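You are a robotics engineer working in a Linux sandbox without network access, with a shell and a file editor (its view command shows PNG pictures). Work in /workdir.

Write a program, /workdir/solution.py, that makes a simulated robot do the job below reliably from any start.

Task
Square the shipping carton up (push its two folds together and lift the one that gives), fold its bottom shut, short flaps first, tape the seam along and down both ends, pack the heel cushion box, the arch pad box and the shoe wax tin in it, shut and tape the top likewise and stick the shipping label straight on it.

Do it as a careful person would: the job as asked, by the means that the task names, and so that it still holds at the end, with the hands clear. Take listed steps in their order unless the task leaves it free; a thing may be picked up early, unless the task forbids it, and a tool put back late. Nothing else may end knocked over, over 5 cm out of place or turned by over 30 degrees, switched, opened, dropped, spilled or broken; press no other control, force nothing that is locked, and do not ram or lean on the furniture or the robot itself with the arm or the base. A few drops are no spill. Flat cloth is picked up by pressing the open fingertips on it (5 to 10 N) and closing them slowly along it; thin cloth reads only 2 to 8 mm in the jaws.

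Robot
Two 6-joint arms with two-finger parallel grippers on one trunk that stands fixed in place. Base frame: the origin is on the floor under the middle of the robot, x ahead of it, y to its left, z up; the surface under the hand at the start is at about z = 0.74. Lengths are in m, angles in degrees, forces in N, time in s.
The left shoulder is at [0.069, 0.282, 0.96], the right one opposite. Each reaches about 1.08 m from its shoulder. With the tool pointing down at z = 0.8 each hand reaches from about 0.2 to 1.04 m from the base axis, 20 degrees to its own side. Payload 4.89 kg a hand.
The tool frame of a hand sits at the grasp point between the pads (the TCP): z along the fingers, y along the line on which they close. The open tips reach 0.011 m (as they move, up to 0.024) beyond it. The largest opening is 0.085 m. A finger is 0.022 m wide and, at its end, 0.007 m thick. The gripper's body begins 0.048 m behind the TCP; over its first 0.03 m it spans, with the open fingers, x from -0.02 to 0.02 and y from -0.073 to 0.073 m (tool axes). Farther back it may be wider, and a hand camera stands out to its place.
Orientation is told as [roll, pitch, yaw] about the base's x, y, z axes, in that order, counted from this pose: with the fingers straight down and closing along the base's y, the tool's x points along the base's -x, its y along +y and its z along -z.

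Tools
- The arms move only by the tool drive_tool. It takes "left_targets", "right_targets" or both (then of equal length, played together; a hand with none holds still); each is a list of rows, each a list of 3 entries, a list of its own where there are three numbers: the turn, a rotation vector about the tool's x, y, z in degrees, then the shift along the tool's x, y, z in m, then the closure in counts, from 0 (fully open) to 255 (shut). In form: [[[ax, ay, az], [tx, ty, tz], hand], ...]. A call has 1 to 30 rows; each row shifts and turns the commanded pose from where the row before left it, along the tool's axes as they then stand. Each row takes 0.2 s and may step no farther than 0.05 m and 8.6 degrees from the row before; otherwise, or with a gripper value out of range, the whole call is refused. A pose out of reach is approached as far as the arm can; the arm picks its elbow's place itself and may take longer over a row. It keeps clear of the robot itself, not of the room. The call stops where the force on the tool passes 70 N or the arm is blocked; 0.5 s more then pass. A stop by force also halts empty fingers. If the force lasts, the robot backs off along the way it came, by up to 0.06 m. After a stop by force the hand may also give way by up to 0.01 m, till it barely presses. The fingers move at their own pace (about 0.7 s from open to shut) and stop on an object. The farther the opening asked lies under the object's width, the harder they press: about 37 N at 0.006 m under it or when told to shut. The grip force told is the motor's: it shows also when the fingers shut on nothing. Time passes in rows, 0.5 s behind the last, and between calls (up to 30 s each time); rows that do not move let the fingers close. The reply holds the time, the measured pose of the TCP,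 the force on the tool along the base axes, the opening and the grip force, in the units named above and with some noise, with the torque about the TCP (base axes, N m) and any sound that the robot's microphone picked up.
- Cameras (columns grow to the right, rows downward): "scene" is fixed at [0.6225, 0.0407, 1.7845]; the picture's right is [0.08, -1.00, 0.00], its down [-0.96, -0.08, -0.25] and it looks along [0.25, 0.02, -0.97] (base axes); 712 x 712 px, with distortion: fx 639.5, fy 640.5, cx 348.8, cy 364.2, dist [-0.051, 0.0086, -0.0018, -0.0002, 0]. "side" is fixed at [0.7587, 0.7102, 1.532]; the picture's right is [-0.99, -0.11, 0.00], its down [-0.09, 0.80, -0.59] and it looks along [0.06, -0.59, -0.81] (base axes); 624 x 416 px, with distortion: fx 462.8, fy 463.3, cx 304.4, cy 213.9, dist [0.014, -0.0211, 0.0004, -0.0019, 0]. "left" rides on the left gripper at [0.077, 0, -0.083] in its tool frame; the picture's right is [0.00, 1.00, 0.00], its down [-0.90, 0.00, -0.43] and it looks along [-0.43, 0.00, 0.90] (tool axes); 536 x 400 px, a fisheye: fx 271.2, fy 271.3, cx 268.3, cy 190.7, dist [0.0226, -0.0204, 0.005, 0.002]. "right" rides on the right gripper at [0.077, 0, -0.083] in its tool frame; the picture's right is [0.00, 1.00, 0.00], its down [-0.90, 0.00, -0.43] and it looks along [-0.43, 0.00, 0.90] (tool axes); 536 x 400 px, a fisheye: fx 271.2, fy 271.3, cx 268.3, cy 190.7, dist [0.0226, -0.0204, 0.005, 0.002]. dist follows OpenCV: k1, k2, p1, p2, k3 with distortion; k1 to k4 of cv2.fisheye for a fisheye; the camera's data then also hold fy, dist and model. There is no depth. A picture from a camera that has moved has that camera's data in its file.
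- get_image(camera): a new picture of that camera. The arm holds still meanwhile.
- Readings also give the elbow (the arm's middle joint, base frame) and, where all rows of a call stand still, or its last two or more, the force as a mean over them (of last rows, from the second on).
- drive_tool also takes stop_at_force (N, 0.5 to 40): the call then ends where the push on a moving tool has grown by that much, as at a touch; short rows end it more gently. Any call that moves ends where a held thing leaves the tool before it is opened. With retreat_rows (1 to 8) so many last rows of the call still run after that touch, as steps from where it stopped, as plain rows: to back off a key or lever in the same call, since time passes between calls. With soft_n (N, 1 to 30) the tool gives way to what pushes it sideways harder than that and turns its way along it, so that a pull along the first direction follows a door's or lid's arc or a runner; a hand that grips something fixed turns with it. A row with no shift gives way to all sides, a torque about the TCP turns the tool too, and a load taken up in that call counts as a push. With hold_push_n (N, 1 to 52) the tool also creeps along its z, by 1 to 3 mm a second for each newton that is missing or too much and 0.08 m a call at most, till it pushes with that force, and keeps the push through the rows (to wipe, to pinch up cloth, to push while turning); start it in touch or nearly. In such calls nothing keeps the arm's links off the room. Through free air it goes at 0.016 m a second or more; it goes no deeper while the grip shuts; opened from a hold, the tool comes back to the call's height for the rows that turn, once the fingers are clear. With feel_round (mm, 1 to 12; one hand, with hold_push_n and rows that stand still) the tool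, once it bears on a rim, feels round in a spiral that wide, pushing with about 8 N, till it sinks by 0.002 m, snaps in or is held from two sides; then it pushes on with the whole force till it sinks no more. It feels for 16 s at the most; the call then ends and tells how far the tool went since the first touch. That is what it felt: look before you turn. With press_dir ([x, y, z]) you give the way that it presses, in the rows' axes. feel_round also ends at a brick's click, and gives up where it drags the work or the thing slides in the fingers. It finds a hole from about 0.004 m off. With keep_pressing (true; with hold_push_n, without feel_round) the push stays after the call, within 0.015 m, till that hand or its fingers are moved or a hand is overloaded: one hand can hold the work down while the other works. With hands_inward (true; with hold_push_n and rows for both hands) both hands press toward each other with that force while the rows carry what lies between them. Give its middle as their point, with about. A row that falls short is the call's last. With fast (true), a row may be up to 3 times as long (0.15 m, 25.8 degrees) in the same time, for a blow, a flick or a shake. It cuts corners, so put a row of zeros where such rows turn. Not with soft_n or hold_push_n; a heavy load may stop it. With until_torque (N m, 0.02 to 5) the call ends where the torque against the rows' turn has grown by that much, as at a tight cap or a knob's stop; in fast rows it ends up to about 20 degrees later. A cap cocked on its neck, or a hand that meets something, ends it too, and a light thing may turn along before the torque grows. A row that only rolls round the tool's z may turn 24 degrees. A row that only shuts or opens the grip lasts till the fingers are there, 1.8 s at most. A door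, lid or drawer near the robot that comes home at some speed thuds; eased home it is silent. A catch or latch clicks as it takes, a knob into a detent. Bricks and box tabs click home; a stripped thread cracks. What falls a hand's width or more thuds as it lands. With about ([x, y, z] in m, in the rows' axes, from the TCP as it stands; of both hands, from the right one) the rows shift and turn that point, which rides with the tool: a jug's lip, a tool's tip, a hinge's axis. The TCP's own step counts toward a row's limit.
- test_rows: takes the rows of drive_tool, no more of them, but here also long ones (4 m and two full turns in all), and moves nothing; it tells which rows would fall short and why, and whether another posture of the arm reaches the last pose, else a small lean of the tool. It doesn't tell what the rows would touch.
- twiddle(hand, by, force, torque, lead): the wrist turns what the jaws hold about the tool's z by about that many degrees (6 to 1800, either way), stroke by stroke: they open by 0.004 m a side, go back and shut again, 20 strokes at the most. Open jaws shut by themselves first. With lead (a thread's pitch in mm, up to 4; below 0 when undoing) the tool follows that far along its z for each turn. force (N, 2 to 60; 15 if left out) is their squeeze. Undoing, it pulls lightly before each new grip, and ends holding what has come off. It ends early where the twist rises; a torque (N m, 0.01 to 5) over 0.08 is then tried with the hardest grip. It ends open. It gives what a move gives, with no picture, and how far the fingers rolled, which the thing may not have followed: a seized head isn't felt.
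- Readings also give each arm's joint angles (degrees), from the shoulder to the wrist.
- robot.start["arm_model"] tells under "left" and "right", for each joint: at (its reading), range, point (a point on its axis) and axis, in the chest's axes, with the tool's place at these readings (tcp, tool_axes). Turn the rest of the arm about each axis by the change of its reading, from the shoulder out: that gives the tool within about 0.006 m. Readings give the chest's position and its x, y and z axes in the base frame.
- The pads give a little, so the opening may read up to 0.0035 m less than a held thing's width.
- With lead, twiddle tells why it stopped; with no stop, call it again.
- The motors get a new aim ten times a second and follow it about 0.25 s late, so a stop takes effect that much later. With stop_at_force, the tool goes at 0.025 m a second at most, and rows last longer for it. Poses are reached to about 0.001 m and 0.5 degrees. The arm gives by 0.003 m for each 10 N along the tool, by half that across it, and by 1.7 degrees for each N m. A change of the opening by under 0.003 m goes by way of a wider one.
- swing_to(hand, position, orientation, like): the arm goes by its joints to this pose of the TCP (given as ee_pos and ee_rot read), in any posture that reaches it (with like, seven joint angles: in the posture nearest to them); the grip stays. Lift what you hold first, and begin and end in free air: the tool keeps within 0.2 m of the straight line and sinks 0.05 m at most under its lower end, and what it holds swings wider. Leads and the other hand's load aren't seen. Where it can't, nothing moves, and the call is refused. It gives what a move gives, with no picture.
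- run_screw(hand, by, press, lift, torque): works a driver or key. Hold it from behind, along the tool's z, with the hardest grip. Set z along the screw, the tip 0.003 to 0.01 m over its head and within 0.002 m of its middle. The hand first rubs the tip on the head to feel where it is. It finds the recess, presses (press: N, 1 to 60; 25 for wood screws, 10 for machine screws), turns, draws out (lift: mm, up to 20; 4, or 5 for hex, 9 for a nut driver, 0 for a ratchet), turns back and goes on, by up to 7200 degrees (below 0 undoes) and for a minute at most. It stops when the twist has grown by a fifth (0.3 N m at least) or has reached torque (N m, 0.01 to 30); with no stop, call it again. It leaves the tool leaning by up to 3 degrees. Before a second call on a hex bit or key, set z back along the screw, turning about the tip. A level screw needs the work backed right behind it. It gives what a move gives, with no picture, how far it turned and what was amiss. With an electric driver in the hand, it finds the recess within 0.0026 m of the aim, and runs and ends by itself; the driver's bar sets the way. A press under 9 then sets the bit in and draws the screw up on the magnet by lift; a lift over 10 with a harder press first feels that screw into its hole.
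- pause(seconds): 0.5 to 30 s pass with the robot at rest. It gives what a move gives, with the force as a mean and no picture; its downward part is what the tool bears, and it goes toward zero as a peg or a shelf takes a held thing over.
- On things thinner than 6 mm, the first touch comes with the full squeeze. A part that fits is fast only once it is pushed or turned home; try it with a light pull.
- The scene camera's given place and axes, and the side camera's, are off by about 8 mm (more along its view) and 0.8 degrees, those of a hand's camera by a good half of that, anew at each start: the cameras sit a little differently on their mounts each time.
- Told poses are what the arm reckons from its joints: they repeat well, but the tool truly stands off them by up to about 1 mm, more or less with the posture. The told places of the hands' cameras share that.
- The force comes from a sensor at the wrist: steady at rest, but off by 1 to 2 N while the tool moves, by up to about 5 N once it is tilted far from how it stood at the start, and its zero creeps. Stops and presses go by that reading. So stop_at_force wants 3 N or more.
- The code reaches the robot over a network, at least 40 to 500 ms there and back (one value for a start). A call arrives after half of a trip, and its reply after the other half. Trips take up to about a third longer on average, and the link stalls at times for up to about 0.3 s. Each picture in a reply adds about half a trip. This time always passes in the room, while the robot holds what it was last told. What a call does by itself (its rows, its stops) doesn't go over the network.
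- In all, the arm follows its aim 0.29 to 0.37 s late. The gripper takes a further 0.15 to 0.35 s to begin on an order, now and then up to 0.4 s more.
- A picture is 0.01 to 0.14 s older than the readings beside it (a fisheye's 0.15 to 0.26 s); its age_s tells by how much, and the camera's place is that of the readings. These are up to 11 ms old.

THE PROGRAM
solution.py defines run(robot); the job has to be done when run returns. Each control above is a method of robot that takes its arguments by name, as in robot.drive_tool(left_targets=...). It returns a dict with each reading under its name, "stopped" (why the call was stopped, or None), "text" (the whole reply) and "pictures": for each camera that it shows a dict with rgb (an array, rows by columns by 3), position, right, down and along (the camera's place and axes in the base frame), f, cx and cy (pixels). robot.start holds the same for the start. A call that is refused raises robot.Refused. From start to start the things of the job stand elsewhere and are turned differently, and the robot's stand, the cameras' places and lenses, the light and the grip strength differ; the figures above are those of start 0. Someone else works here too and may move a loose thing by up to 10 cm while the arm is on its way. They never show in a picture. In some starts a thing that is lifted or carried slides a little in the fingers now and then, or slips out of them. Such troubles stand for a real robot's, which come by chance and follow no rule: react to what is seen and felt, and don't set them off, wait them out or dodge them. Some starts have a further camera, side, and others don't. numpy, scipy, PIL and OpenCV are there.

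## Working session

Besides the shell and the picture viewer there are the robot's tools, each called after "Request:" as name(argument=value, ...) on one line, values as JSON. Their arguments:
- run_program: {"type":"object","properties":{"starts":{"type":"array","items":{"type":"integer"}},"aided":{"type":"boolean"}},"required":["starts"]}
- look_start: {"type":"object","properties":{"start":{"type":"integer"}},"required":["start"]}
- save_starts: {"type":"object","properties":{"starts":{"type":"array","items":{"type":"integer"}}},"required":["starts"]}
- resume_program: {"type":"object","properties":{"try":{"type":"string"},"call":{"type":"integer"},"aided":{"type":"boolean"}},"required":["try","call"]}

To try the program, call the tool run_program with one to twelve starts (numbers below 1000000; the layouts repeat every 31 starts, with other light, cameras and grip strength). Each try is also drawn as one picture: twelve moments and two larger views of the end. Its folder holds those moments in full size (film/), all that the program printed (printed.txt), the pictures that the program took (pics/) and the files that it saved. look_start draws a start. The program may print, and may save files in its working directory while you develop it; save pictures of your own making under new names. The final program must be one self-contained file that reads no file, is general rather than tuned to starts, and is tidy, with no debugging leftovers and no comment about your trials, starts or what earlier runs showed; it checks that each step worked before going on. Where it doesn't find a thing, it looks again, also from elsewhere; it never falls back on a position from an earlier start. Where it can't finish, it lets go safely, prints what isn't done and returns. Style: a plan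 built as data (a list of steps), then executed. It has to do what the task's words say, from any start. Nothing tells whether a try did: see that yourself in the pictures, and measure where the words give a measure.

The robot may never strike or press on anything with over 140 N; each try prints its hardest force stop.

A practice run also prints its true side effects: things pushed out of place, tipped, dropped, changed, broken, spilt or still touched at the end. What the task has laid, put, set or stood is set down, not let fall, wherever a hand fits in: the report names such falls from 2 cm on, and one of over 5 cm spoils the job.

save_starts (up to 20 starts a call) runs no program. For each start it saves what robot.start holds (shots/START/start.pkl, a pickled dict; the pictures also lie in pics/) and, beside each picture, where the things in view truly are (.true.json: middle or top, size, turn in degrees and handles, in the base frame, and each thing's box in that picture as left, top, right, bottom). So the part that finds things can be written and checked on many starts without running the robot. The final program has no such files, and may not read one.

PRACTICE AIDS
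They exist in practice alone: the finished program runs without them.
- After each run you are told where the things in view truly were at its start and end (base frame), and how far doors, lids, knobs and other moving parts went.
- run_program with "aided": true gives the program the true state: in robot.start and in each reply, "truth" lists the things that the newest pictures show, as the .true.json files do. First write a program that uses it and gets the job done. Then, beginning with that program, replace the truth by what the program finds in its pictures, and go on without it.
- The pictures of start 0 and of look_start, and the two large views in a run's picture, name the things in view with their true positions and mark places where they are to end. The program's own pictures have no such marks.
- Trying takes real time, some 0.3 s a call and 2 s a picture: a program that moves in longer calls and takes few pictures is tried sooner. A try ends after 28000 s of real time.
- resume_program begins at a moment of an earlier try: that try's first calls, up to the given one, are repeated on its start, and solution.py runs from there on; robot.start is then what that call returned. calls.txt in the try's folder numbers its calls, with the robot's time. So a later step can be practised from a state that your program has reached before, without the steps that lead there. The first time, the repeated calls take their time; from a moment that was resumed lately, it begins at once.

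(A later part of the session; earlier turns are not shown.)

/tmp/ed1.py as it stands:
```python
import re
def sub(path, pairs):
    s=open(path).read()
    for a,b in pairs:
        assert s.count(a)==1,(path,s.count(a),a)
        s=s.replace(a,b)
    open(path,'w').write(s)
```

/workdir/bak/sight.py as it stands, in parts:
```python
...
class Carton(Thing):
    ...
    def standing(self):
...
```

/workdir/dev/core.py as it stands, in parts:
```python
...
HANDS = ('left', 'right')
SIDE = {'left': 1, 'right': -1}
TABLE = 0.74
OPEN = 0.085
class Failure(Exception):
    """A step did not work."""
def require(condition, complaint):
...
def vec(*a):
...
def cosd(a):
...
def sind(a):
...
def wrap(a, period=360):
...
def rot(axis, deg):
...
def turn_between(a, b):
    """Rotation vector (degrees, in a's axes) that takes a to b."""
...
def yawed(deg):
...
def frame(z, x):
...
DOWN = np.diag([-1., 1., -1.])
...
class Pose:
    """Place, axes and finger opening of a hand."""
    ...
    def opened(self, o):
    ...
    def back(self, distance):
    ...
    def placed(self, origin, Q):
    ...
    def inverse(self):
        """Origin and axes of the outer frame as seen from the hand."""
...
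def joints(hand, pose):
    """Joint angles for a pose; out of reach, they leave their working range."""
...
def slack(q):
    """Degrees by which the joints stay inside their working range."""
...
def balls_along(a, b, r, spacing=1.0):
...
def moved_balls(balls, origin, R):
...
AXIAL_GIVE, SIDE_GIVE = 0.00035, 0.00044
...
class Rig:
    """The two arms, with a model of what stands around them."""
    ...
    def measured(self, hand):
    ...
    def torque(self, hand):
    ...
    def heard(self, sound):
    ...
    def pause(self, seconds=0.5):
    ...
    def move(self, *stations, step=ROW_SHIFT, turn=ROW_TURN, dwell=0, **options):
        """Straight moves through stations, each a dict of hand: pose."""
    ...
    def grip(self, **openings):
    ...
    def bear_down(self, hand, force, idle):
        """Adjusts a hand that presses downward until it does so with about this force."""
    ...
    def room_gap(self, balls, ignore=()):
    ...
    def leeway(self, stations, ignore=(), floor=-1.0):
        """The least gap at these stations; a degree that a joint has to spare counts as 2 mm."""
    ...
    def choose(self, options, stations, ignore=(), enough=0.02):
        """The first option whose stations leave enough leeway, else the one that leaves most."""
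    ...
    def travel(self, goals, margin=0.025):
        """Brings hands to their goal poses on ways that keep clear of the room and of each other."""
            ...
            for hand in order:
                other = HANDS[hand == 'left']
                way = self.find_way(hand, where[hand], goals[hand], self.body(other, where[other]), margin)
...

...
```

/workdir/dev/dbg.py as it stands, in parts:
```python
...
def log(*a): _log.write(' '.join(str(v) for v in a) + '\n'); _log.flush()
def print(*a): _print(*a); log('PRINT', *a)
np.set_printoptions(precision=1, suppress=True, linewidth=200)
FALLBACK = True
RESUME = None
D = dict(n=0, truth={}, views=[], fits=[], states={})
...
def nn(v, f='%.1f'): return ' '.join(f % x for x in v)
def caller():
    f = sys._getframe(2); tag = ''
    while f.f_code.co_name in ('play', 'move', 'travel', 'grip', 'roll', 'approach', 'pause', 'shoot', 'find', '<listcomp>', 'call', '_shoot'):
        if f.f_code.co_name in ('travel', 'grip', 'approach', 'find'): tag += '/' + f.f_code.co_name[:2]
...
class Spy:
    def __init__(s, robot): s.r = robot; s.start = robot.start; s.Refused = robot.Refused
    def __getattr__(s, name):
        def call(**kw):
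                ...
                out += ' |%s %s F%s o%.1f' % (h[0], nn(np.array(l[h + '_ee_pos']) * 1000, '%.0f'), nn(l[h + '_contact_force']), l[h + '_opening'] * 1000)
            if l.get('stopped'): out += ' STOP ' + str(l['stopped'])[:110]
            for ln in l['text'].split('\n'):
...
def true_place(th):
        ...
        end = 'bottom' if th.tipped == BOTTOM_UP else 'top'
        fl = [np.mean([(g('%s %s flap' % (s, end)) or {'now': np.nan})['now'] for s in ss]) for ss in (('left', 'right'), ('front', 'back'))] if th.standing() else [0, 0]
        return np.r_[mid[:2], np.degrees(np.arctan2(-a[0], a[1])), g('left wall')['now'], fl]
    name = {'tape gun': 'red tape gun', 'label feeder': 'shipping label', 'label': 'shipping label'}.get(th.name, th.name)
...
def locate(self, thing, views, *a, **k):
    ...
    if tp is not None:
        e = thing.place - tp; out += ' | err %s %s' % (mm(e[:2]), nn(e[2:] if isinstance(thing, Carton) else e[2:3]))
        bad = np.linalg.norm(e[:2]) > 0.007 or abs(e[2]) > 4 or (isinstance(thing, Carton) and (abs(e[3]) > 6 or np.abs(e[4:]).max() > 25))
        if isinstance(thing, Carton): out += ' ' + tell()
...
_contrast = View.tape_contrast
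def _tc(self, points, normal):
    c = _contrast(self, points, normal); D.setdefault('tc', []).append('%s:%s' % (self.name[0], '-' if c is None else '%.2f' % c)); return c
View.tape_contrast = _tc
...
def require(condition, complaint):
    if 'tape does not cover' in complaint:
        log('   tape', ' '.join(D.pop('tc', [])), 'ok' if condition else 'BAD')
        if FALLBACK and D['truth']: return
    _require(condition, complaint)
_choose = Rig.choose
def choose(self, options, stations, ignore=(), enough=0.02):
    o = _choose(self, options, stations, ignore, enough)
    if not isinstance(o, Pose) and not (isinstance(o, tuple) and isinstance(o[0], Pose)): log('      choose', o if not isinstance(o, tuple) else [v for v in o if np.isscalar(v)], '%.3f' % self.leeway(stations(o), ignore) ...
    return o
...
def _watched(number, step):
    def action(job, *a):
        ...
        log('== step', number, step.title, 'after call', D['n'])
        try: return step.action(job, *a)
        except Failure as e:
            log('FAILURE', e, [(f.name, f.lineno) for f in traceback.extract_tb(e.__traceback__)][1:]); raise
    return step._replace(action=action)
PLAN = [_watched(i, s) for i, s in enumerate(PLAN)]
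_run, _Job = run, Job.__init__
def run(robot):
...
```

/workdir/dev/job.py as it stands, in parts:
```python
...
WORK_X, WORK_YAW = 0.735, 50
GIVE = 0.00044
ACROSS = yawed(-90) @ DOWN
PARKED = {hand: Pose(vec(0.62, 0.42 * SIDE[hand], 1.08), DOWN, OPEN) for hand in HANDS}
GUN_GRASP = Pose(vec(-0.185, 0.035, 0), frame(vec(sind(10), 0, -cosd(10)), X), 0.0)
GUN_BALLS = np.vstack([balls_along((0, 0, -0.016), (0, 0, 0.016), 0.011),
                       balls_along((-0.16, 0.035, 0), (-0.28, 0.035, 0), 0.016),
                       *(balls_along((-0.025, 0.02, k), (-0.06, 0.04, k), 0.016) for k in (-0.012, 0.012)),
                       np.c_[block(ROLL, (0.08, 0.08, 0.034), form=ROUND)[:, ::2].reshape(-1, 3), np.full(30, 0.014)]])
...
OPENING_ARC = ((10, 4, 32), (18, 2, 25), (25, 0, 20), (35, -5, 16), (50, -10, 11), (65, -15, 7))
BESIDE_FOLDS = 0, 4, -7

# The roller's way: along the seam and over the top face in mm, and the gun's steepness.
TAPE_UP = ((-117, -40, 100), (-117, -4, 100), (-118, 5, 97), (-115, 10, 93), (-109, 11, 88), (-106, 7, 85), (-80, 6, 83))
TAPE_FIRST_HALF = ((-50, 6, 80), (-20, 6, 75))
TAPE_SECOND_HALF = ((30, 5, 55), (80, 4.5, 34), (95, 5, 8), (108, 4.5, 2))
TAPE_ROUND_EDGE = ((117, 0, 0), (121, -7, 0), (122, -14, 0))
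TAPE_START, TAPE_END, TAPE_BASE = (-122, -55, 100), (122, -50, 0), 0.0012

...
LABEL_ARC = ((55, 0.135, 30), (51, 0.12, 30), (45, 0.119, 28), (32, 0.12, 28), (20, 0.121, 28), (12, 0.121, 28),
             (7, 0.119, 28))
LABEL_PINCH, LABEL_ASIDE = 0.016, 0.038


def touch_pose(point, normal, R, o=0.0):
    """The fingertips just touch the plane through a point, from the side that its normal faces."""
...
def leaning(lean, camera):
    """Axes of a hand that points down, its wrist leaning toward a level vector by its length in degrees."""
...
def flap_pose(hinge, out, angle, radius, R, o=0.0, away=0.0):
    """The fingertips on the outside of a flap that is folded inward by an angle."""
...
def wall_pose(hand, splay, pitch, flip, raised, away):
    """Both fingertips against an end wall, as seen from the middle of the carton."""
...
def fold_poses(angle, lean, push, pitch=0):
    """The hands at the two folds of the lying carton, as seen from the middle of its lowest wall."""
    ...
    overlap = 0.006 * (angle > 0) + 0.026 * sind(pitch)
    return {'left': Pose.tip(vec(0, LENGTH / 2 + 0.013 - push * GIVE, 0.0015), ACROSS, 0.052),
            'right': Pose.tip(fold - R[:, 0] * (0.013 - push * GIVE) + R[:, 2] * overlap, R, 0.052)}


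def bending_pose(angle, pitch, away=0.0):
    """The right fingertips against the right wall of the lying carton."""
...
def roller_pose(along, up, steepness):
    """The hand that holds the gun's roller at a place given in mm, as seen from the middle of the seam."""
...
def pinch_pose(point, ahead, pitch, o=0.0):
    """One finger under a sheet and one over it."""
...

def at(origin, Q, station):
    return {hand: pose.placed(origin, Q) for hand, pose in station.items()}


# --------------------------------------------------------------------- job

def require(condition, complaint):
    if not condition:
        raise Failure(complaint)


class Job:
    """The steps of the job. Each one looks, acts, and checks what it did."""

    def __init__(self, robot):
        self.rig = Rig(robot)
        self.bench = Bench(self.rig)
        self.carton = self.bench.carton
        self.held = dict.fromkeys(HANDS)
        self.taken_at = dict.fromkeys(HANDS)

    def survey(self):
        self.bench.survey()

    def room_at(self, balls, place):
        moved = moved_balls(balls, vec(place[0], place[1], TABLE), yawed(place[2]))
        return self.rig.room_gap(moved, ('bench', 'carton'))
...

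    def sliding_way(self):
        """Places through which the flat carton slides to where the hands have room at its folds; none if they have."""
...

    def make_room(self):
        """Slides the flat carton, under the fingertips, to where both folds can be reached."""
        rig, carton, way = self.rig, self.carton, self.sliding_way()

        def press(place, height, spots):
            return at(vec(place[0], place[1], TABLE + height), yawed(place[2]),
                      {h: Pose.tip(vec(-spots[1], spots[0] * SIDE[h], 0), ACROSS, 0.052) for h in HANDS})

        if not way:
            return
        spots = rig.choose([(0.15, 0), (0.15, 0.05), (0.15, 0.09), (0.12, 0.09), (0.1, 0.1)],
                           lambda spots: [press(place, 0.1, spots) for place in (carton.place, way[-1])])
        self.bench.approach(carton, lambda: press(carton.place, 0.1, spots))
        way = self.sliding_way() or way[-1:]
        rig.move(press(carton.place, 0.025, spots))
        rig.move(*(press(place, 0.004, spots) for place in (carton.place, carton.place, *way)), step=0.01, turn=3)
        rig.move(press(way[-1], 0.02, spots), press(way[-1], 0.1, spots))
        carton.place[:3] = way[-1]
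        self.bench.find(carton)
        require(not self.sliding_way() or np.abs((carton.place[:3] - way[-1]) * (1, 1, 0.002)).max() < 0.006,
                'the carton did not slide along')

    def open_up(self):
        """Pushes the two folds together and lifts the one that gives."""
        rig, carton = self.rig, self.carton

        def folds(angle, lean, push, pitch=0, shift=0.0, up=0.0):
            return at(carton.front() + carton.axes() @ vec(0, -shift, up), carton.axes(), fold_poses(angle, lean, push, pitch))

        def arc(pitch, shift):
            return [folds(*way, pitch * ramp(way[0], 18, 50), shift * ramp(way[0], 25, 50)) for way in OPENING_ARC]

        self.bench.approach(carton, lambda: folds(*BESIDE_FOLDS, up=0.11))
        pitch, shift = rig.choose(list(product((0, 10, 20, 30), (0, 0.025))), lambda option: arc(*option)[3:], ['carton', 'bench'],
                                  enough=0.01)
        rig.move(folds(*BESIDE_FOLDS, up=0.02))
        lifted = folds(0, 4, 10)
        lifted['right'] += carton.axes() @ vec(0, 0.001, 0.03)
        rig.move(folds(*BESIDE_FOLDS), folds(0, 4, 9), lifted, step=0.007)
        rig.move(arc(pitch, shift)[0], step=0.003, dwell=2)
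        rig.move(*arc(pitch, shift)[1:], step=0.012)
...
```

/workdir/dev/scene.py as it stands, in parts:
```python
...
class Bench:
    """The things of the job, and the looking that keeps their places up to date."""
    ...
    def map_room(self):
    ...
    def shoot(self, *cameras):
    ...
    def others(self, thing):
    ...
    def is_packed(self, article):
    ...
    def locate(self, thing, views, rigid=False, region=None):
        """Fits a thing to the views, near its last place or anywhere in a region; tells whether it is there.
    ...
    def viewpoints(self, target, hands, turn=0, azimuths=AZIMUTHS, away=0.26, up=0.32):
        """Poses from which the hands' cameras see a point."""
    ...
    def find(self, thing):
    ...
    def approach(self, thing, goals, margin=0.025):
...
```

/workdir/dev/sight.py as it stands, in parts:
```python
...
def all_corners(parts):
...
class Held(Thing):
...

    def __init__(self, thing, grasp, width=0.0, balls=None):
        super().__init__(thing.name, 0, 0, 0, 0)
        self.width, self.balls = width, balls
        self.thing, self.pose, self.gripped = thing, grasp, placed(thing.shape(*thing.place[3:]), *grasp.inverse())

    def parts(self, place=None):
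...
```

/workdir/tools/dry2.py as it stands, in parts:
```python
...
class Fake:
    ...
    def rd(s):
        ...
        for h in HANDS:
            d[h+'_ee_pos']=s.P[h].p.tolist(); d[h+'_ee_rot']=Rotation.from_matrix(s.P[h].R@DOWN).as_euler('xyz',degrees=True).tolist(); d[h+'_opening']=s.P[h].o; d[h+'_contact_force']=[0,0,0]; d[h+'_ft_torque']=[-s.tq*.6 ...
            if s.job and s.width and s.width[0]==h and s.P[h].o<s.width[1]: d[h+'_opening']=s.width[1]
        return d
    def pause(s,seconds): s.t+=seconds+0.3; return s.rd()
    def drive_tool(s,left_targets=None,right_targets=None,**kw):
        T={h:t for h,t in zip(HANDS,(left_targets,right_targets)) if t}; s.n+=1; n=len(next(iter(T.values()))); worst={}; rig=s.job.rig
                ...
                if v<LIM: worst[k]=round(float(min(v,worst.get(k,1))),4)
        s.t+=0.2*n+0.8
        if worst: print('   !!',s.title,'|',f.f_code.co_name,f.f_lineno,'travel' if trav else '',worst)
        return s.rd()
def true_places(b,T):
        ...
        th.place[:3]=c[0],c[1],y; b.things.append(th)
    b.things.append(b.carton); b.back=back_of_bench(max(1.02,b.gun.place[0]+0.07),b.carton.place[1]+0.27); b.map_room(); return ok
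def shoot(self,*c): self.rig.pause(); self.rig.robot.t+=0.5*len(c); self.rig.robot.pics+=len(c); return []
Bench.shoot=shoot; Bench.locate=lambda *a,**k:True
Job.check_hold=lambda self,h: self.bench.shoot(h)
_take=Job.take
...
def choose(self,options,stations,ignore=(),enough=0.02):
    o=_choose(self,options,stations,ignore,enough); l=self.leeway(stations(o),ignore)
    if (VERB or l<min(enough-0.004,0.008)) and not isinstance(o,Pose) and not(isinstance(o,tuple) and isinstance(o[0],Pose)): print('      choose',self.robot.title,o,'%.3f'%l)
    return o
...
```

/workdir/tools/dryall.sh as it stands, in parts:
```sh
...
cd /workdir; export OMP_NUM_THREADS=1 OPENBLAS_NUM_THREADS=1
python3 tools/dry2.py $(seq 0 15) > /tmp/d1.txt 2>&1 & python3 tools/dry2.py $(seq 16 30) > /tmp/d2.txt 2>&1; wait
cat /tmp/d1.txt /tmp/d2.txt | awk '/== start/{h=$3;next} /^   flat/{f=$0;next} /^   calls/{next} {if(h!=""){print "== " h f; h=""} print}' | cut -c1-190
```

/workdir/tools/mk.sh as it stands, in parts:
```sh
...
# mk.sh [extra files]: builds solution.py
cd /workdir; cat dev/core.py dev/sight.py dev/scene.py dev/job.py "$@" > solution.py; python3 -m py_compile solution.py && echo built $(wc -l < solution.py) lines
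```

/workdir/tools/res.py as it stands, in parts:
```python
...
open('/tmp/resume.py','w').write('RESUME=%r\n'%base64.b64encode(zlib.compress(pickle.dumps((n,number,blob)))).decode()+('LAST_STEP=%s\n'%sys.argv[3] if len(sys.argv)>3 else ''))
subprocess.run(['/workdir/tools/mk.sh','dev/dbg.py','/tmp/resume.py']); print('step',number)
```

```bash
cd /workdir && cat > /tmp/e.py <<'E'
exec(open('/tmp/ed1.py').read())
s=open('dev/job.py').read()
head=s[:s.index('# --------------------------------------------------------------------- job')]
head=head.replace("GIVE = 0.00044\n","").replace("push * GIVE","push * SIDE_GIVE")
head=head.replace("TAPE_UP = ((-117, -40, 100),","TAPE_UP = ((-117, -31, 100),").replace("(-122, -55, 100), (122, -50, 0)","(-122, -44, 100), (122, -42, 0)")
head=head.replace("BESIDE_FOLDS = 0, 4, -7\n","BESIDE_FOLDS, LEAST_OPENING = (0, 4, -7), 11\n")
body='''# --------------------------------------------------------------------- job

class Job:
    """The steps of the job. Each one looks, acts, and checks what it did."""

    def __init__(self, robot):
        self.rig = Rig(robot)
        self.bench = Bench(self.rig)
        self.carton = self.bench.carton
        self.held = dict.fromkeys(HANDS)
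        self.homes = {}

    def survey(self):
        self.bench.survey()

    def room_at(self, balls, place):
        moved = moved_balls(balls, vec(place[0], place[1], TABLE), yawed(place[2]))
        return self.rig.room_gap(moved, ('bench', 'carton'))

    # ---- squaring up

'''+s[s.index('    def sliding_way(self):'):s.index('    def make_room(self):')]+'''    def make_room(self):
        """Slides the flat carton, under the fingertips, to where both folds can be reached."""
        rig, carton, way = self.rig, self.carton, self.sliding_way()

        def press(place, height, spots):
            return at(vec(place[0], place[1], TABLE + height), yawed(place[2]),
                      {h: Pose.tip(vec(-spots[1], spots[0] * SIDE[h], 0), ACROSS, 0.052) for h in HANDS})

        if not way or carton.shear > LEAST_OPENING:
            return
        spots = rig.choose([(0.15, 0), (0.15, 0.05), (0.15, 0.09), (0.12, 0.09), (0.1, 0.1)],
                           lambda spots: [press(place, 0.1, spots) for place in (carton.place, way[-1])])
        self.bench.approach(carton, press(carton.place, 0.1, spots))
        way = self.sliding_way() or way[-1:]
        rig.move(press(carton.place, 0.025, spots))
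        rig.move(*(press(place, 0.004, spots) for place in (carton.place, carton.place, *way)), step=0.01, turn=3)
        rig.move(press(way[-1], 0.02, spots), press(way[-1], 0.1, spots))
        carton.place[:3] = way[-1]
        self.bench.find(carton)
        require(not self.sliding_way() or carton.is_near(way[-1], 0.008, 3), 'the carton did not slide along')

    def open_up(self):
        """Pushes the two folds together and lifts the one that gives."""
        rig, carton = self.rig, self.carton

        def folds(angle, lean, push, pitch=0, shift=0.0, up=0.0):
            return at(carton.front() + carton.axes() @ vec(0, -shift, up), carton.axes(), fold_poses(angle, lean, push, pitch))

        def arc(pitch, shift):
            return [folds(*way, pitch * ramp(way[0], 18, 50), shift * ramp(way[0], 25, 50)) for way in OPENING_ARC]

        if carton.shear > LEAST_OPENING:
            return
        self.bench.approach(carton, folds(*BESIDE_FOLDS, up=0.11))
        pitch, shift = rig.choose(product((0, 10, 20, 30), (0, 0.025)), lambda option: arc(*option)[3:], ['carton', 'bench'], 0.01)
        rig.move(folds(*BESIDE_FOLDS, up=0.02))
        lifted = folds(0, 4, 10)
        lifted['right'] += carton.axes() @ vec(0, 0.001, 0.03)
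        carton.opened = True
        rig.move(folds(*BESIDE_FOLDS), folds(0, 4, 9), lifted, step=0.007)
        rig.move(arc(pitch, shift)[0], step=0.003, dwell=2)
        rig.move(*arc(pitch, shift)[1:], step=0.012)
        rig.pause(3)
        rig.move(folds(50, -10, 0, pitch, shift), folds(35, -5, -5, pitch, shift), folds(22, 0, -8, pitch, shift, 0.03), step=0.02)
        carton.place[:2] -= shift * carton.axes()[:2, 1]
        carton.place = carton.sheared(17)
        self.bench.find(carton)
        require(carton.shear > LEAST_OPENING, 'the carton did not open')

    def set_square(self):
        """Holds the carton by a flap and bends its walls past square, so that they spring back to it."""
        rig, carton = self.rig, self.carton
        R = rot(Y, -55) @ DOWN

        def pin(back, up):
            return at(carton.front(), carton.axes(), {'left': touch_pose(vec(-0.105 - back, -0.015, BOARD + up), Z, R)})

        def bend(angle, pitch, away=0.0, up=0.0):
            return at(carton.front() + Z * up, carton.axes(), {'right': bending_pose(angle, pitch, away)})

        start = carton.shear
        pitch = rig.choose((15, 25, 35), lambda pitch: [{**pin(0, 0.02), **bend(a, pitch)} for a in (60, 90, 131)], ['carton'])
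        self.bench.approach(carton, {**pin(0.08, 0.04), **bend(start, pitch, 0.008, 0.07)}, margin=0.02)
        rig.move({**pin(0.035, 0.012), **bend(start, pitch, 0.008, 0.03)}, {**pin(0, 0.008), **bend(start, pitch, 0.005)},
                 step=0.03)
        rig.move(pin(0, -0.0045), step=0.005, dwell=1)
        rig.move(*(bend(angle, pitch) for angle in np.linspace(start, 131, 10)), step=0.035)
        rig.pause(8)
        rig.move(*(bend(angle, pitch) for angle in (120, 105, 90, 75)), bend(65, pitch, 0.02), step=0.035)
        rig.move({**pin(0, 0.012), **bend(65, pitch, 0.03, 0.03)}, pin(0.08, 0.04))
        carton.place = carton.sheared(80)
        self.bench.find(carton)
        require(carton.shear > 72, 'the carton does not stay square')

    # ---- turning the carton

    def work_place(self):
        """The place on the bench with the most room round the standing carton."""
        probe = np.array([[0, 0, 0.04, 0], [0.05, 0, 0.04, 0]])
        y = max(np.arange(-0.08, 0.16, 0.005),
                key=lambda y: min(self.room_at(probe, (WORK_X, y, 0)), 0.225) - 0.1 * abs(y - 0.04))
        return vec(WORK_X, y)

    def carry(self, tipped, yaw):
        """Takes the carton between both hands and sets it down at the work place, tipped and turned."""
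        rig, carton = self.rig, self.carton
        tip, goal = tipped - carton.tipped, np.r_[self.work_place(), yaw]

        def way():
            corners = all_corners(carton.shape(90, *carton.place[4:])) - Z * carton.height(90, carton.tipped)
            frames = []
            for share, lift in [(0, 0)] + [(f, 0.014) for f in np.linspace(0, 1, 13)] + [(1, -0.0015)]:
                x, y, turn = carton.place[:3] + (goal - carton.place[:3]) * share
                Q = yawed(turn) @ rot(Y, tip * share)
                frames.append((vec(x, y, TABLE + lift - (corners @ Q[2]).min()), Q))
            return frames

        def hold(frame, away, grips):
            return at(*frame, {h: wall_pose(h, *grip, away) for h, grip in grips.items()})

        def stations(grips):
            return [hold(frames[0], 0.03, grips), hold(frames[-1], 0.025, grips)] + [hold(f, 0, grips) for f in frames[::2]]

        if not tip and carton.is_near(goal, 0.035, 9):
            return
        frames, grips, raised = way(), {}, rot(Y, -tip) @ Z * 0.012 * (tipped == TOP_UP)
        options = list(product((45, 35, 55, 28, 65), (45, 55, 35, 65, 25) if tip else (60, 75, 45, 90), (1, -1), [raised]))
        for hand in HANDS:
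            grips[hand] = rig.choose(options, lambda grip: stations({**grips, hand: grip}), ['carton'])
        self.bench.approach(carton, hold(frames[0], 0.03, grips))
        frames = way()
        rig.move(hold(frames[0], -0.005, grips), step=0.01, dwell=1)
        carton.elsewhere = [carton.place]
        carton.place = np.r_[goal, carton.shear if carton.bottom_shut else 90, FLAPS_OPEN if tip else carton.flaps, tipped]
        rig.move(*(hold(frame, -0.005, grips) for frame in frames[1:-1]), dwell=1)
        rig.move(hold(frames[-1], -0.005, grips), hold(frames[-1], 0.025, grips), step=0.007)
        self.bench.find(carton)
        require(carton.tipped == tipped and carton.is_near(goal, 0.035, 9), 'the carton did not go along')

    def keep_in_place(self):
        """Brings the carton back if it has left the work place."""
        self.carry(self.carton.tipped, WORK_YAW)

    # ---- flaps

    def fold_short_flaps(self, angle):
        """Bends both short flaps past flat, so that they stay down."""
        rig, carton = self.rig, self.carton

        def flap(hand, pitch, angle, away=0.0):
            origin, Q = carton.top()
            out = Q[:, 0] * SIDE[hand]
            return flap_pose(origin + out * LENGTH / 2 + Z * (SHORT_HINGE - HALF_HEIGHT), out, angle, 0.06,
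                             rot(Y, -pitch) @ leaning(out * 15, out), away=away)

        def flaps(angle, away=0.0):
            return {hand: flap(hand, pitch, angle, away) for hand, pitch in pitches.items()}

        self.keep_in_place()
        pitches = {h: rig.choose((15, 22, 30), lambda pitch: [{h: flap(h, pitch, a, 0.025)} for a in (0, 40, 80)], ['carton'])
                   for h in HANDS}
        self.bench.approach(carton, flaps(0, 0.025))
        rig.move(flaps(0), *(flaps(a) for a in np.linspace(15, 95, 7)))
        rig.move(flaps((95 + angle) / 2), flaps(angle), stop_at_force=15)
        rig.pause(4)
        rig.move(*(flaps(a) for a in np.linspace(100, 40, 5)), flaps(30, 0.03))
        carton.flaps[:] = SHORT_FOLDED
        self.bench.find(carton)
        require(carton.flaps[0] > 45, 'the short flaps do not stay down')

    def fold_long_flaps(self):
        """Holds the short flaps down and folds the long ones over them."""
        rig, carton = self.rig, self.carton

        def press(height):
            R = leaning(Y * (1 + 12 * ramp(height, 0.03, 0.11)), -Y)
            return {'left': touch_pose(vec(0, -0.04 + 0.02 * ramp(height, 0.03, 0.11), height), Z, R, OPEN).placed(*carton.top())}

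        def flap(hand, angle, away=0.0, lean=None):
            out, radius = -Y * SIDE[hand], {'left': 0.08, 'right': 0.084}[hand]
            R = leaning(leans[hand] if lean is None else lean, out)
            pose = flap_pose(out * WIDTH / 2 - Z * 0.001, out, angle, radius - (radius - 0.055) * angle / 90, R, 0.05, away)
            return {hand: pose.placed(*carton.top())}

        if carton.flaps[1] > 35:
            return
        self.keep_in_place()
        leans = {'right': Y * 22, 'left': rig.choose([vec(along, -15, 0) for along in (0, 10, 20, 30)],
                                                     lambda lean: [flap('left', a, 0.02, lean) for a in (0, 45, 90)], ['carton'])}
        self.bench.approach(carton, {**press(0.11), **flap('right', 0, 0.025)})
        rig.move(press(0.03), press(-0.028), step=0.025, dwell=1)
        rig.move(*(flap('right', a) for a in (0, 8, 16, 25, 35, 45, 60, 75, 90)), flap('right', 90, -0.004))
        rig.move(press(0.125))
        rig.travel(flap('left', 0, 0.02))
        rig.move(*(flap('left', a) for a in np.linspace(0, 92, 9)))
        rig.pause(4)
        rig.move(*({**flap('left', a, away), **flap('right', a, away)} for a, away in ((70, 0), (50, 0), (35, 0.03))))
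        carton.flaps[:] = LONG_FOLDED
        self.bench.find(carton)
        require(carton.flaps[1] > 35, 'the long flaps do not stay down')

    # ---- taking and setting down

    def take(self, hand, thing, grasps, width, balls):
        """Picks a thing up by one of its grasps; where reach is short, the hand leans and the thing tilts into it."""
        rig, bench, opening = self.rig, self.bench, max(width + 0.02, min(width + 0.033, 0.07))

        def reach(grasp, roll):
            pose = grasp.placed(thing.foot(), thing.axes())
            return Pose(pose.p, pose.R @ rot(X, roll), opening)

        roll, grasp = rig.choose(product((0, -5, 5, -10, 10), grasps),
                                 lambda option: [{hand: reach(*option[::-1]).back(d)} for d in (0, 0.08)],
                                 [thing.name, 'order board', 'bench'], 0.006)
        bench.approach(thing, {hand: reach(grasp, roll).back(0.08)})
        pose = reach(grasp, roll)
        rig.move({hand: pose.back(0.04)}, step=0.02)
        if rig.move({hand: pose}, stop_at_force=15):
            rig.grip(**{hand: 0.0})
        if abs(rig.opening(hand) - width) > 0.007:
            rig.grip(**{hand: opening})
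            bench.missing.append(thing)
            raise Failure('the %s is not in the fingers' % thing.name)
        self.held[hand] = Held(thing, grasp, balls)
        self.homes.setdefault(thing, (pose, thing.place))
        rig.load[hand] = self.held[hand].load()
        bench.things.remove(thing)
        bench.map_room()
        rig.move({hand: rig.aim[hand] + Z * 0.015}, {hand: rig.aim[hand] + vec(-0.01, 0, 0.07)}, step=0.025)
        self.check_hold(hand)

    def is_holding(self, hand):
        return self.rig.opening(hand) > 0.006

    def see_hold(self, hand):
        """Sees how the thing sits in the hand."""
        held, views = self.held[hand], self.bench.shoot(hand)
        require(self.is_holding(hand), 'the %s has slipped out of the fingers' % held.name)
        held.pose = self.rig.measured(hand)
        fit = refine(held, held.place, views)
        if fit.share < 0.7:
            fit = best_fit(fit, [refine(held, place, views) for place in held.other_shapes()], 0.1)
        if fit.share > 0.5:
            held.place = fit.place
        self.rig.load[hand] = held.load()

    def check_hold(self, hand):
        self.see_hold(hand)
        held = self.held[hand]
        require(np.abs(held.place[:3]).max() < 0.013 and abs(held.place[3]) < held.thing.most_turn,
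                'the %s has slid in the fingers' % held.name)

    def set_down(self, hand, pose):
        """Lowers the held thing from over its place until it stands, and opens the fingers as the pose says."""
        rig, held = self.rig, self.held[hand]
        shut = held.carrying(pose).opened(0.0)
        for force in (3.5, 6):
            touched = not rig.move({hand: shut - Z * 0.012}, stop_at_force=force)
            require(self.is_holding(hand), 'the %s has slipped out of the fingers' % held.name)
            require(touched, 'the %s finds nothing to stand on' % held.name)
            if rig.aim[hand].p[2] < shut.p[2] + 0.005:
                break
        self.held[hand] = rig.load[hand] = None
        del self.homes[held.thing]
        rig.grip(**{hand: pose.o})

    def put_back(self, hand):
        """Sets the held thing down where it was first taken from."""
        rig, held = self.rig, self.held[hand]
        pose, place = self.homes[held.thing]
        rig.travel({OTHER[hand]: rig.aim[OTHER[hand]] if self.held[OTHER[hand]] else PARKED[OTHER[hand]],
                    hand: held.carrying(pose.opened(0.0) + vec(-0.01, 0, 0.11))})
        self.see_hold(hand)
        rig.move(*({hand: held.carrying(pose.opened(0.0) + Z * up)} for up in (0.1, 0.02)), step=0.025)
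        self.set_down(hand, pose)
        held.thing.place = place
        self.bench.things.append(held.thing)
        self.bench.map_room()
        rig.move({hand: rig.aim[hand].back(0.08)})

    # ---- taping

    def take_gun(self):
        self.take('right', self.bench.gun, [GUN_GRASP + Z * GUN_HEIGHT], 0.022, GUN_BALLS + (0, 0, GUN_HEIGHT, 0))

    def return_gun(self):
        if self.bench.gun in self.homes:
            if not self.held['right']:
                self.take_gun()
            self.put_back('right')

    def tape(self):
        """Holds the long flaps shut and runs a strip up one end, along the seam and down the other end."""
        rig, carton, offset = self.rig, self.carton, np.zeros(3)

        def hold(height, o):
            return {'left': touch_pose(vec(0.06, 0, height), Z, leaning(X * 20, X), o).placed(*carton.top())}

        def steady(height, along, lean):
            return {'left': touch_pose(vec(along, -0.07, height), Z, leaning(-Y * lean, -Y)).placed(origin, Q)}

        def roller(way_point):
            return {'right': self.held['right'].carrying(roller_pose(*(way_point + offset)).placed(origin, Q))}

        def roll(way, step):
            rig.move(*(roller(way_point) for way_point in way), step=step, turn=6, dwell=2)

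        def lean_on_end(force):
            offset[0] += np.clip(((rig.force('right') - idle_force) @ Q[:, 0] - force) * 0.4, -2.5, 2.5)

        self.keep_in_place()
        self.take_gun()
        self.bench.approach(carton, hold(0.11, OPEN))
        origin, Q = carton.top()
        rig.move(hold(0.06, OPEN), hold(0.004, 0.065), hold(-0.009, 0.065), step=0.014)
        carton.flaps[:] = FLAPS_SHUT
        self.bench.map_room()

        rig.travel(roller(TAPE_START - X * 25))
        self.check_hold('right')
        roll([TAPE_START - X * 12], 0.012)
        idle_force, idle_torque, reach, push = rig.force('right'), rig.torque('right'), -4.0, 0.0
        while push < 5.6:
            reach += min(4.0, (6.6 - push) * 1.2)
            require(reach < 24, 'the roller does not meet the carton')
            roll([TAPE_START + X * reach], 0.006)
            push = (rig.torque('right') - idle_torque) @ Q[:, 1] / 0.175
        offset[0] = reach - push * 1.2
        roll(TAPE_UP, 0.008)
        require(rig.heard('rip'), 'the tape did not take hold')
        offset[1] = np.clip(((rig.force('right') - idle_force)[2] - 10) * 0.35, -4, 4)
        roll(TAPE_FIRST_HALF, 0.012)

        rest = [roller(way_point) for way_point in TAPE_FIRST_HALF[-1:] + TAPE_SECOND_HALF + (TAPE_END,)]
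        spot = rig.choose(product((0, -0.03, 0.03), (15, 25, 35)),
                          lambda spot: [{**steady(0, *spot), **station} for station in rest], ['carton'])
        rig.move({'left': rig.aim['left'].back(0.04).opened(OPEN) + Q[:, 0] * 0.02})
        rig.travel(steady(0.03, *spot), margin=0.015)
        free_force = rig.force('left')
        rig.move(steady(-0.005, *spot), step=0.012, dwell=2)
        rig.bear_down('left', 20, free_force)

        roll(TAPE_SECOND_HALF, 0.012)
        offset[:2] = offset[0] + offset[1], 0
        roll(TAPE_ROUND_EDGE, 0.005)
        lean_on_end(5.5)
        roll([TAPE_END], 0.008)
        for steepness in (40, 48, 52, 55, 58, 61):
            lean_on_end(5.5 if steepness < 50 else 7)
            roll([TAPE_END + Z * steepness], 0.008)
            if rig.heard('snap'):
                break
        rig.move(roller(TAPE_END + vec(30, 0, steepness)), steady(0.05, *spot), step=0.015)

    def check_tape(self):
        """Looks for flaps that stay shut, and for the strip along the seam and on both end walls."""
        bench, carton, views = self.bench, self.carton, []
        azimuths = {'left': (140, 120, 160), 'right': (300, 285, 270)}
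        spots = [(vec(along, 0, 0), Z) for along in np.linspace(-0.1, 0.1, 7)]
        spots += [(vec(end * HALF_LENGTH, 0, -depth), X * end) for end in (-1, 1) for depth in (0.012, 0.025)]

        def is_taped(spot, normal):
            origin, Q = carton.top()
            points = origin + (spot + np.outer((-0.055, -0.008, 0.008, 0.055), Y)) @ Q.T
            contrasts = [view.tape_contrast(points, Q @ normal) for view in views]
            return max((c for c in contrasts if c is not None), default=1) > 0.12

        for turn in range(3):
            self.rig.travel(bench.viewpoints(carton.top()[0], HANDS, turn, azimuths, 0.26, 0.2))
            views = bench.shoot('scene', *HANDS) + views
            if not bench.locate(carton, views[:3]):
                views = bench.find(carton)
            bench.map_room()
            require(carton.flaps[1] > 80, 'the flaps do not stay shut')
            spots = [spot for spot in spots if not is_taped(*spot)]
            if not spots:
                carton.bottom_shut = True
                return
        raise Failure('the tape does not cover the seam')

    # ---- packing

    def pack(self, name, along, across, inset, camera, lean):
        """Sets an article on the carton's floor, at a place given from its middle; it goes in clear of the wall."""
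        rig, bench, carton, article = self.rig, self.bench, self.carton, self.bench.goods[name]
        width, grasp = article.size[1], Pose(Z * 0.028, leaning(-Y * lean, Y * camera), 0.0)
        turns = range(0, 360, 15) if isinstance(article, Tin) else (90, 270)
        corners = all_corners(article.shape(article.place[3]))

        def stowed(inset=0.0, up=0.0):
            return (grasp + vec(along, across + inset, 2 * BOARD + up)).placed(carton.foot(), carton.top()[1])

        if bench.is_packed(article):
            bench.things.remove(article)
            return bench.map_room()
        self.keep_in_place()
        grasps = sorted((grasp.placed(Z * article.place[3], yawed(turn)) for turn in turns),
                        key=lambda option: np.linalg.norm(turn_between(article.axes() @ option.R, stowed().R)))
        self.take('left', article, grasps, width, np.c_[corners, np.full(len(corners), 0.002)])
        bench.approach(carton, {'left': stowed(inset, 0.215)})
        self.check_hold('left')
        way = stowed(inset, 0.21), stowed(inset, 0.05), stowed(inset, 0.05), stowed(0, 0.048)
        rig.move(*({'left': self.held['left'].carrying(pose)} for pose in way), step=0.025, dwell=1)
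        self.set_down('left', stowed().opened(width + 0.012))
        rig.move({'left': rig.aim['left'] + Z * 0.05}, {'left': stowed(inset / 2, 0.22).opened(width + 0.012)}, step=0.035)

    # ---- labelling

    def label_poses(self):
        """The left hand looks on while the right one holds the label over the carton."""
        watch = self.bench.viewpoints(self.carton.top()[0], ['left'], 0, {'left': (60, 80, 40)}, 0.24, 0.17)
        return {**watch, 'right': laying_pose(60, 0.16, 30).placed(*self.carton.top())}

    def peel_label(self):
        """Pinches the label's free end and peels it off the feeder."""
        rig, bench, feeder = self.rig, self.bench, self.bench.feeder

        def peel(ahead, up, o=0.0, pitch=20):
            point = vec(LABEL_PINCH - LABEL_LENGTH / 2 + ahead, 0, FEEDER_HEIGHT + 0.0005 + up)
            return {'right': pinch_pose(point, X, pitch, o).placed(feeder.foot(), feeder.axes())}

        if feeder not in bench.settled:
            self.keep_in_place()
            bench.approach(feeder, peel(-0.045, 0.002, 0.03, 27), margin=0.015)
            rig.move(peel(0, 0.002, 0.03), step=0.015)
            rig.move(peel(0, 0.006), dwell=4, may_stop=True)
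            rig.move(*(peel(*way) for way in LABEL_PEEL), step=0.012)
            rig.load['right'] = balls_along((0, 0, 0.07), (0, 0, 0.1), 0.05)
            bench.settled.append(feeder)
        rig.travel(self.label_poses())
        if refine(feeder, feeder.place, bench.shoot('scene'), bench.others(feeder)).share > 0.7:
            rig.load['right'] = None
            bench.settled.remove(feeder)
            raise Failure('the label is still on the feeder')

    def lay_label(self):
        """Lays the label along one top flap, from its far edge on, and presses it down."""
        rig, carton = self.rig, self.carton

        def press(along, height, lean):
            return {'left': touch_pose(LABEL_EDGE + vec(along, 0, height), Z, leaning(lean, -X), 0.05).placed(*carton.top())}

        def dabs(*spots):
            return [press(along, height, lean) for along in spots for height in (0.01, -0.004, -0.004, 0.01)]

        if rig.load['right'] is None:
            return
        self.bench.approach(carton, self.label_poses())
        rig.load['right'] = None
        rig.move(*({'right': laying_pose(*way).placed(*carton.top())} for way in LABEL_ARC), step=0.009)
        lean = rig.choose([vec(along, across, 0) for across in (-8, 0, 8, 16) for along in (-8, 0)],
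                          lambda lean: [{**press(along, 0.03, lean), 'right': rig.aim['right']} for along in (0.023, 0.06)],
                          ['carton'], 0.012)
        rig.travel(press(0.023, 0.03, lean), margin=0.015)
        rig.move(*dabs(0.023, 0.06)[:-1], step=0.012)
        loose = rig.aim['right'].opened(0.008) + Z * 0.001
        rig.move({'right': loose}, dwell=3, may_stop=True)
        rig.move({'right': loose.back(0.04)}, {'right': loose.back(0.08) + Z * 0.03}, step=0.008)
        rig.move(press(0.06, 0.01, lean), *dabs(0.095, 0.122), press(0.122, 0.06, lean), step=0.012)

    def check_label(self):
        bench, carton = self.bench, self.carton
        views = bench.find(carton)
        origin, Q = carton.top()
        label = Label('label', *(origin + Q[:, 1] * LABEL_EDGE[1])[:2], carton.place[2] + 90, origin[2] - TABLE + 0.001)
        require(bench.locate(label, views), 'the label is not on the carton')
        require(abs(wrap(label.place[2] - carton.place[2], 90)) < 5, 'the label is not straight')

    # ---- ending, and mending what went wrong

    def withdraw(self):
        self.rig.travel(PARKED)

    def free_hands(self):
        """Takes the hands off whatever they touch, notes what they have lost and puts back what they hold."""
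        rig, bench, retreats = self.rig, self.bench, {}
        rig.pause()
        for hand, held in self.held.items():
            if held and not self.is_holding(hand):
                pose, place = self.homes[held.thing]
                held.thing.elsewhere = [held.thing.place]
                held.thing.place = np.r_[place[:2] + (rig.aim[hand].p - pose.p)[:2], place[2:]]
                self.held[hand] = rig.load[hand] = None
                bench.things.append(held.thing)
                bench.missing.append(held.thing)
            if rig.room_gap(rig.body(hand), ['back']) < 0.02:
                aim = rig.aim[hand] if rig.load[hand] is not None else rig.aim[hand].opened(max(rig.aim[hand].o, 0.01))
                retreats[hand] = max(aim.back(0.04) + Z * 0.02, aim + Z * 0.05, key=lambda pose: min(slack(joints(hand, pose)), 0))
        if retreats:
            rig.move(retreats, step=0.015, may_stop=True)
        for hand in HANDS:
            if self.held[hand]:
                self.put_back(hand)

    def recover(self):
        """After a step has failed, frees the hands and looks anew, from other sides."""
        bench = self.bench
        bench.side += 1
        self.free_hands()
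        if bench.surveyed:
            for thing in dict.fromkeys(bench.missing + [self.carton]):
                bench.find(thing)
                bench.missing = [other for other in bench.missing if other is not thing]

    def let_go(self):
        """Sets down, right where it is, whatever could not be put back."""
        rig = self.rig
        for hand in HANDS:
            if rig.load[hand] is not None:
                rig.move({hand: rig.aim[hand] + Z * (TABLE - rig.aim[hand].p[2])}, stop_at_force=4)
                rig.load[hand] = None
                rig.grip(**{hand: OPEN})
                rig.move({hand: rig.aim[hand] + Z * 0.1}, may_stop=True)


# A step that fails is tried again, after going back by so many steps.
Step = namedtuple('Step', 'title action arguments back tries', defaults=((), 0, 6))

PLAN = [
    Step('find the things on the bench', Job.survey),
    Step('make room at the folds of the carton', Job.make_room),
    Step('push the folds together and lift one', Job.open_up, back=1),
    Step('set the carton square', Job.set_square),
    Step('stand it bottom up', Job.carry, (BOTTOM_UP, 0)),
    Step('turn its bottom seam to the gun', Job.carry, (BOTTOM_UP, WORK_YAW)),
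    Step('fold the short bottom flaps', Job.fold_short_flaps, (125,)),
    Step('fold the long bottom flaps', Job.fold_long_flaps),
    Step('tape the bottom', Job.tape),
    Step('put the gun back', Job.return_gun),
    Step('check the bottom tape', Job.check_tape, back=2, tries=3),
    Step('lay the carton on its side', Job.carry, (TURNED, 0)),
    Step('stand it top up', Job.carry, (TOP_UP, 0)),
    Step('turn its top seam to the gun', Job.carry, (TOP_UP, WORK_YAW)),
    Step('pack the heel cushion box', Job.pack, ('heel cushion box', 0.036, -0.033, 0.009, 1, 3)),
    Step('pack the arch pad box', Job.pack, ('arch pad box', -0.036, -0.022, 0, 1, 4)),
    Step('pack the shoe wax tin', Job.pack, ('shoe wax tin', 0.036, 0.057, -0.012, -1, 12)),
    Step('fold the short top flaps', Job.fold_short_flaps, (120,)),
    Step('fold the long top flaps', Job.fold_long_flaps),
    Step('tape the top', Job.tape),
    Step('put the gun back', Job.return_gun),
    Step('check the top tape', Job.check_tape, back=2, tries=3),
    Step('peel the label off the feeder', Job.peel_label),
    Step('stick the label on', Job.lay_label),
    Step('check the label', Job.check_label, tries=2),
    Step('take the hands away', Job.withdraw),
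]


def run(robot):
    job, troubles = Job(robot), (Failure, ValueError, robot.Refused)
    number, failures, upset = 0, Counter(), False
    while number < len(PLAN):
        step = PLAN[number]
        try:
            if upset:
                job.recover()
                upset = False
            step.action(job, *step.arguments)
            number += 1
        except troubles as trouble:
            print('Could not %s: %s.' % (step.title, trouble))
            failures[number] += 1
            if failures[number] >= step.tries:
                break
            number, upset = number - step.back * (not upset), True
    else:
        print('The carton is packed, taped and labelled.')
        return
    for action in (job.free_hands, job.let_go, job.withdraw):
        with suppress(*troubles):
            action()
    print('Not done: %s.' % '; '.join(step.title for step in PLAN[number:]))
'''
head=head.replace("LABEL_PINCH, LABEL_ASIDE = 0.016, 0.038\n","LABEL_PINCH, LABEL_EDGE = 0.016, vec(-LABEL_LENGTH / 2, 0.038, TAPE_BASE)\nLABEL_PEEL = (0, 0.01), (0.001, 0.02), (0.005, 0.04), (0.012, 0.06), (0.02, 0.09), (0.02, 0.13)\n")
head=head.replace('''def at(origin, Q, station):''','''def laying_pose(angle, distance, pitch):
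    """The hand that lays the label, as seen from the middle of the seam."""
    return pinch_pose(LABEL_EDGE + vec(cosd(angle), 0, sind(angle)) * distance, -X, pitch)


def at(origin, Q, station):''')
open('dev/job.py','w').write(head+body)
sub('dev/sight.py',[
('''    def __init__(self, thing, grasp, width=0.0, balls=None):
        super().__init__(thing.name, 0, 0, 0, 0)
        self.width, self.balls = width, balls
        self.thing, self.pose, self.gripped = thing, grasp, placed(thing.shape(*thing.place[3:]), *grasp.inverse())
''','''    def __init__(self, thing, grasp, balls):
        super().__init__(thing.name, 0, 0, 0, 0)
        self.thing, self.pose, self.balls = thing, grasp, moved_balls(balls, *grasp.inverse())
        self.gripped = placed(thing.shape(*thing.place[3:]), *grasp.inverse())

    def load(self):
        """The room that it takes up, as balls in the tool frame."""
        return moved_balls(self.balls, self.place[:3], rot(Y, self.place[3]))
'''),
])
sub('dev/core.py',[("SIDE = {'left': 1, 'right': -1}\n","SIDE, OTHER = {'left': 1, 'right': -1}, {'left': 'right', 'right': 'left'}\n"),("other = HANDS[hand == 'left']","other = OTHER[hand]")])
sub('dev/scene.py',[("other = HANDS[hand == 'left']","other = OTHER[hand]")])
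sub('dev/job.py',[("""{OTHER[hand]: rig.aim[OTHER[hand]] if self.held[OTHER[hand]] else PARKED[OTHER[hand]],
                    hand: held""","{OTHER[hand]: PARKED[OTHER[hand]], hand: held")])
# harness
sub('dev/dbg.py',[
("if th.standing() else","if th.is_standing() else"),
("g('left wall')['now'], fl]","g('left wall')['now'], fl, th.tipped]"),
("np.abs(e[4:]).max() > 25","np.abs(e[4:6]).max() > 25"),
("nn(e[2:] if isinstance(thing, Carton)","nn(e[2:6] if isinstance(thing, Carton)"),
("FALLBACK = True","FALLBACK = False"),
("""    if 'tape does not cover' in complaint:
        log('   tape', ' '.join(D.pop('tc', [])), 'ok' if condition else 'BAD')
        if FALLBACK and D['truth']: return
""",""),
("""    c = _contrast(self, points, normal); D.setdefault('tc', []).append('%s:%s' % (self.name[0], '-' if c is None else '%.2f' % c)); return c""",
 """    c = _contrast(self, points, normal); D.setdefault('tc', []).append('%s%s' % ('|' * (self.name == 'scene'), '-' if c is None else '%.0f' % (c * 100))); return c"""),
("        try: return step.action(job, *a)\n        except Failure as e:","        try: return step.action(job, *a)\n        except Exception as e:"),
("[1:]); raise\n","[1:]); raise\n        finally:\n            if D.get('tc'): log('   tape', ' '.join(D.pop('tc')))\n"),
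("""            if l.get('stopped'): out""","""            if who.startswith(('take', 'tape')) and 'right' in hs: out += ' T%s g%.0f' % (nn(l['right_ft_torque'], '%.2f'), l['right_grip_force'])
            if l.get('stopped'): out"""),
("str(l['stopped'])[:110]","str(l['stopped'])[8:60]"),
("'shoot', 'find', '<listcomp>'","'shoot', 'find', 'bear_down', '<listcomp>'"),
("    o = _choose(self, options, stations, ignore, enough)\n    if not isinstance(o, Pose) and not (isinstance(o, tuple) and isinstance(o[0], Pose)):","    o = _choose(self, options, stations, ignore, enough)\n    if not isinstance(o, Pose) and self.leeway(stations(o), ignore) < 0.02:"),
("def __init__(s, robot): s.r = robot; s.start = robot.start; s.Refused = robot.Refused","def __init__(s, robot): s.r = robot; s.start = robot.start; s.Refused = robot.Refused"),
])
sub('tools/dry2.py',[
("Job.check_hold=lambda self,h: self.bench.shoot(h)","Job.see_hold=lambda self,h: self.bench.shoot(h)\nrefine=lambda *a,**k: Fit(0,0,0,0)\nRig.bear_down=lambda *a: None"),
("        s.t+=0.2*n+0.8\n","        s.t+=0.2*n+0.8\n"),
("        return s.rd()\ndef true_places","        r=s.rd()\n        if f.f_code.co_name=='set_down' and 'stop_at_force' in kw: r['stopped']='touch'\n        return r\ndef true_places"),
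("'d[h+'_contact_force']=[0,0,0]'"[1:-1],"d[h+'_contact_force']=[0,0,0]"),
("b.map_room(); return ok","b.map_room(); b.surveyed=True; return ok"),
("and not(isinstance(o,tuple) and isinstance(o[0],Pose))","and not(isinstance(o,tuple) and isinstance(o[1],Pose))"),
])
E
python3 /tmp/e.py && tools/mk.sh && V=1 python3 tools/dry2.py 2 2>&1 | cut -c1-200
```

```text
built 1774 lines
== start 2
   flat [ 0.788 -0.02   0.   ] -> [] work [0.735 0.025]
   make room at the folds of the carton     sim 0 cpu 0.0
      choose push the folds together and lift one (0, 0) 0.050
   push the folds together and lift one     sim 28 cpu 1.1
      choose set the carton square 15 0.025
   set the carton square                    sim 34 cpu 1.3
      choose stand it bottom up (45, 45, 1, array([-0.,  0.,  0.])) 0.049
      choose stand it bottom up (45, 45, 1, array([-0.,  0.,  0.])) 0.027
   stand it bottom up                       sim 20 cpu 1.2
      choose turn its bottom seam to the gun (45, 60, 1, array([0., 0., 0.])) 0.054
      choose turn its bottom seam to the gun (45, 60, -1, array([0., 0., 0.])) 0.027
   turn its bottom seam to the gun          sim 22 cpu 1.3
      choose fold the short bottom flaps 15 0.087
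      choose fold the short bottom flaps 15 0.049
   fold the short bottom flaps              sim 21 cpu 1.1
      choose fold the long bottom flaps [  0. -15.   0.] 0.029
   fold the long bottom flaps               sim 31 cpu 1.1
      choose tape the bottom (0, 15) 0.034
   tape the bottom                          sim 65 cpu 1.0
   put the gun back                         sim 16 cpu 0.5
   check the bottom tape                    sim 8 cpu 0.4
      choose lay the carton on its side (45, 45, 1, array([-0.,  0.,  0.])) 0.055
      choose lay the carton on its side (45, 45, -1, array([-0.,  0.,  0.])) 0.037
   lay the carton on its side               sim 26 cpu 1.2
      choose stand it top up (45, 45, 1, array([-0.012,  0.   ,  0.   ])) 0.032
      choose stand it top up (45, 45, -1, array([-0.012,  0.   ,  0.   ])) 0.032
   stand it top up                          sim 24 cpu 1.5
      choose turn its top seam to the gun (45, 60, 1, array([0.   , 0.   , 0.012])) 0.036
      choose turn its top seam to the gun (45, 60, -1, array([0.   , 0.   , 0.012])) 0.036
   turn its top seam to the gun             sim 22 cpu 1.3
   !! pack the heel cushion box | pack 1605  {'l-carton': -0.0}
   !! pack the heel cushion box | set_down 1461  {'l-carton': -0.0}
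   pack the heel cushion box                sim 25 cpu 0.4
   pack the arch pad box                    sim 25 cpu 0.4
   pack the shoe wax tin                    sim 28 cpu 0.5
      choose fold the short top flaps 15 0.075
      choose fold the short top flaps 15 0.070
   fold the short top flaps                 sim 21 cpu 1.0
      choose fold the long top flaps [  0. -15.   0.] 0.058
   fold the long top flaps                  sim 29 cpu 1.0
      choose tape the top (0, 15) 0.034
   tape the top                             sim 66 cpu 0.9
   put the gun back                         sim 14 cpu 0.4
   check the top tape                       sim 9 cpu 0.4
   !! peel the label off the feeder | peel_label 1628  {'r-label feeder': 0.0004}
   peel the label off the feeder            sim 17 cpu 0.7
      choose stick the label on [-8. -8.  0.] 0.019
   stick the label on                       sim 30 cpu 0.5
   check the label                          sim 8 cpu 0.8
   take the hands away                      sim 3 cpu 0.3
   calls 170 pics 113 sim 594 cpu 20.4
```

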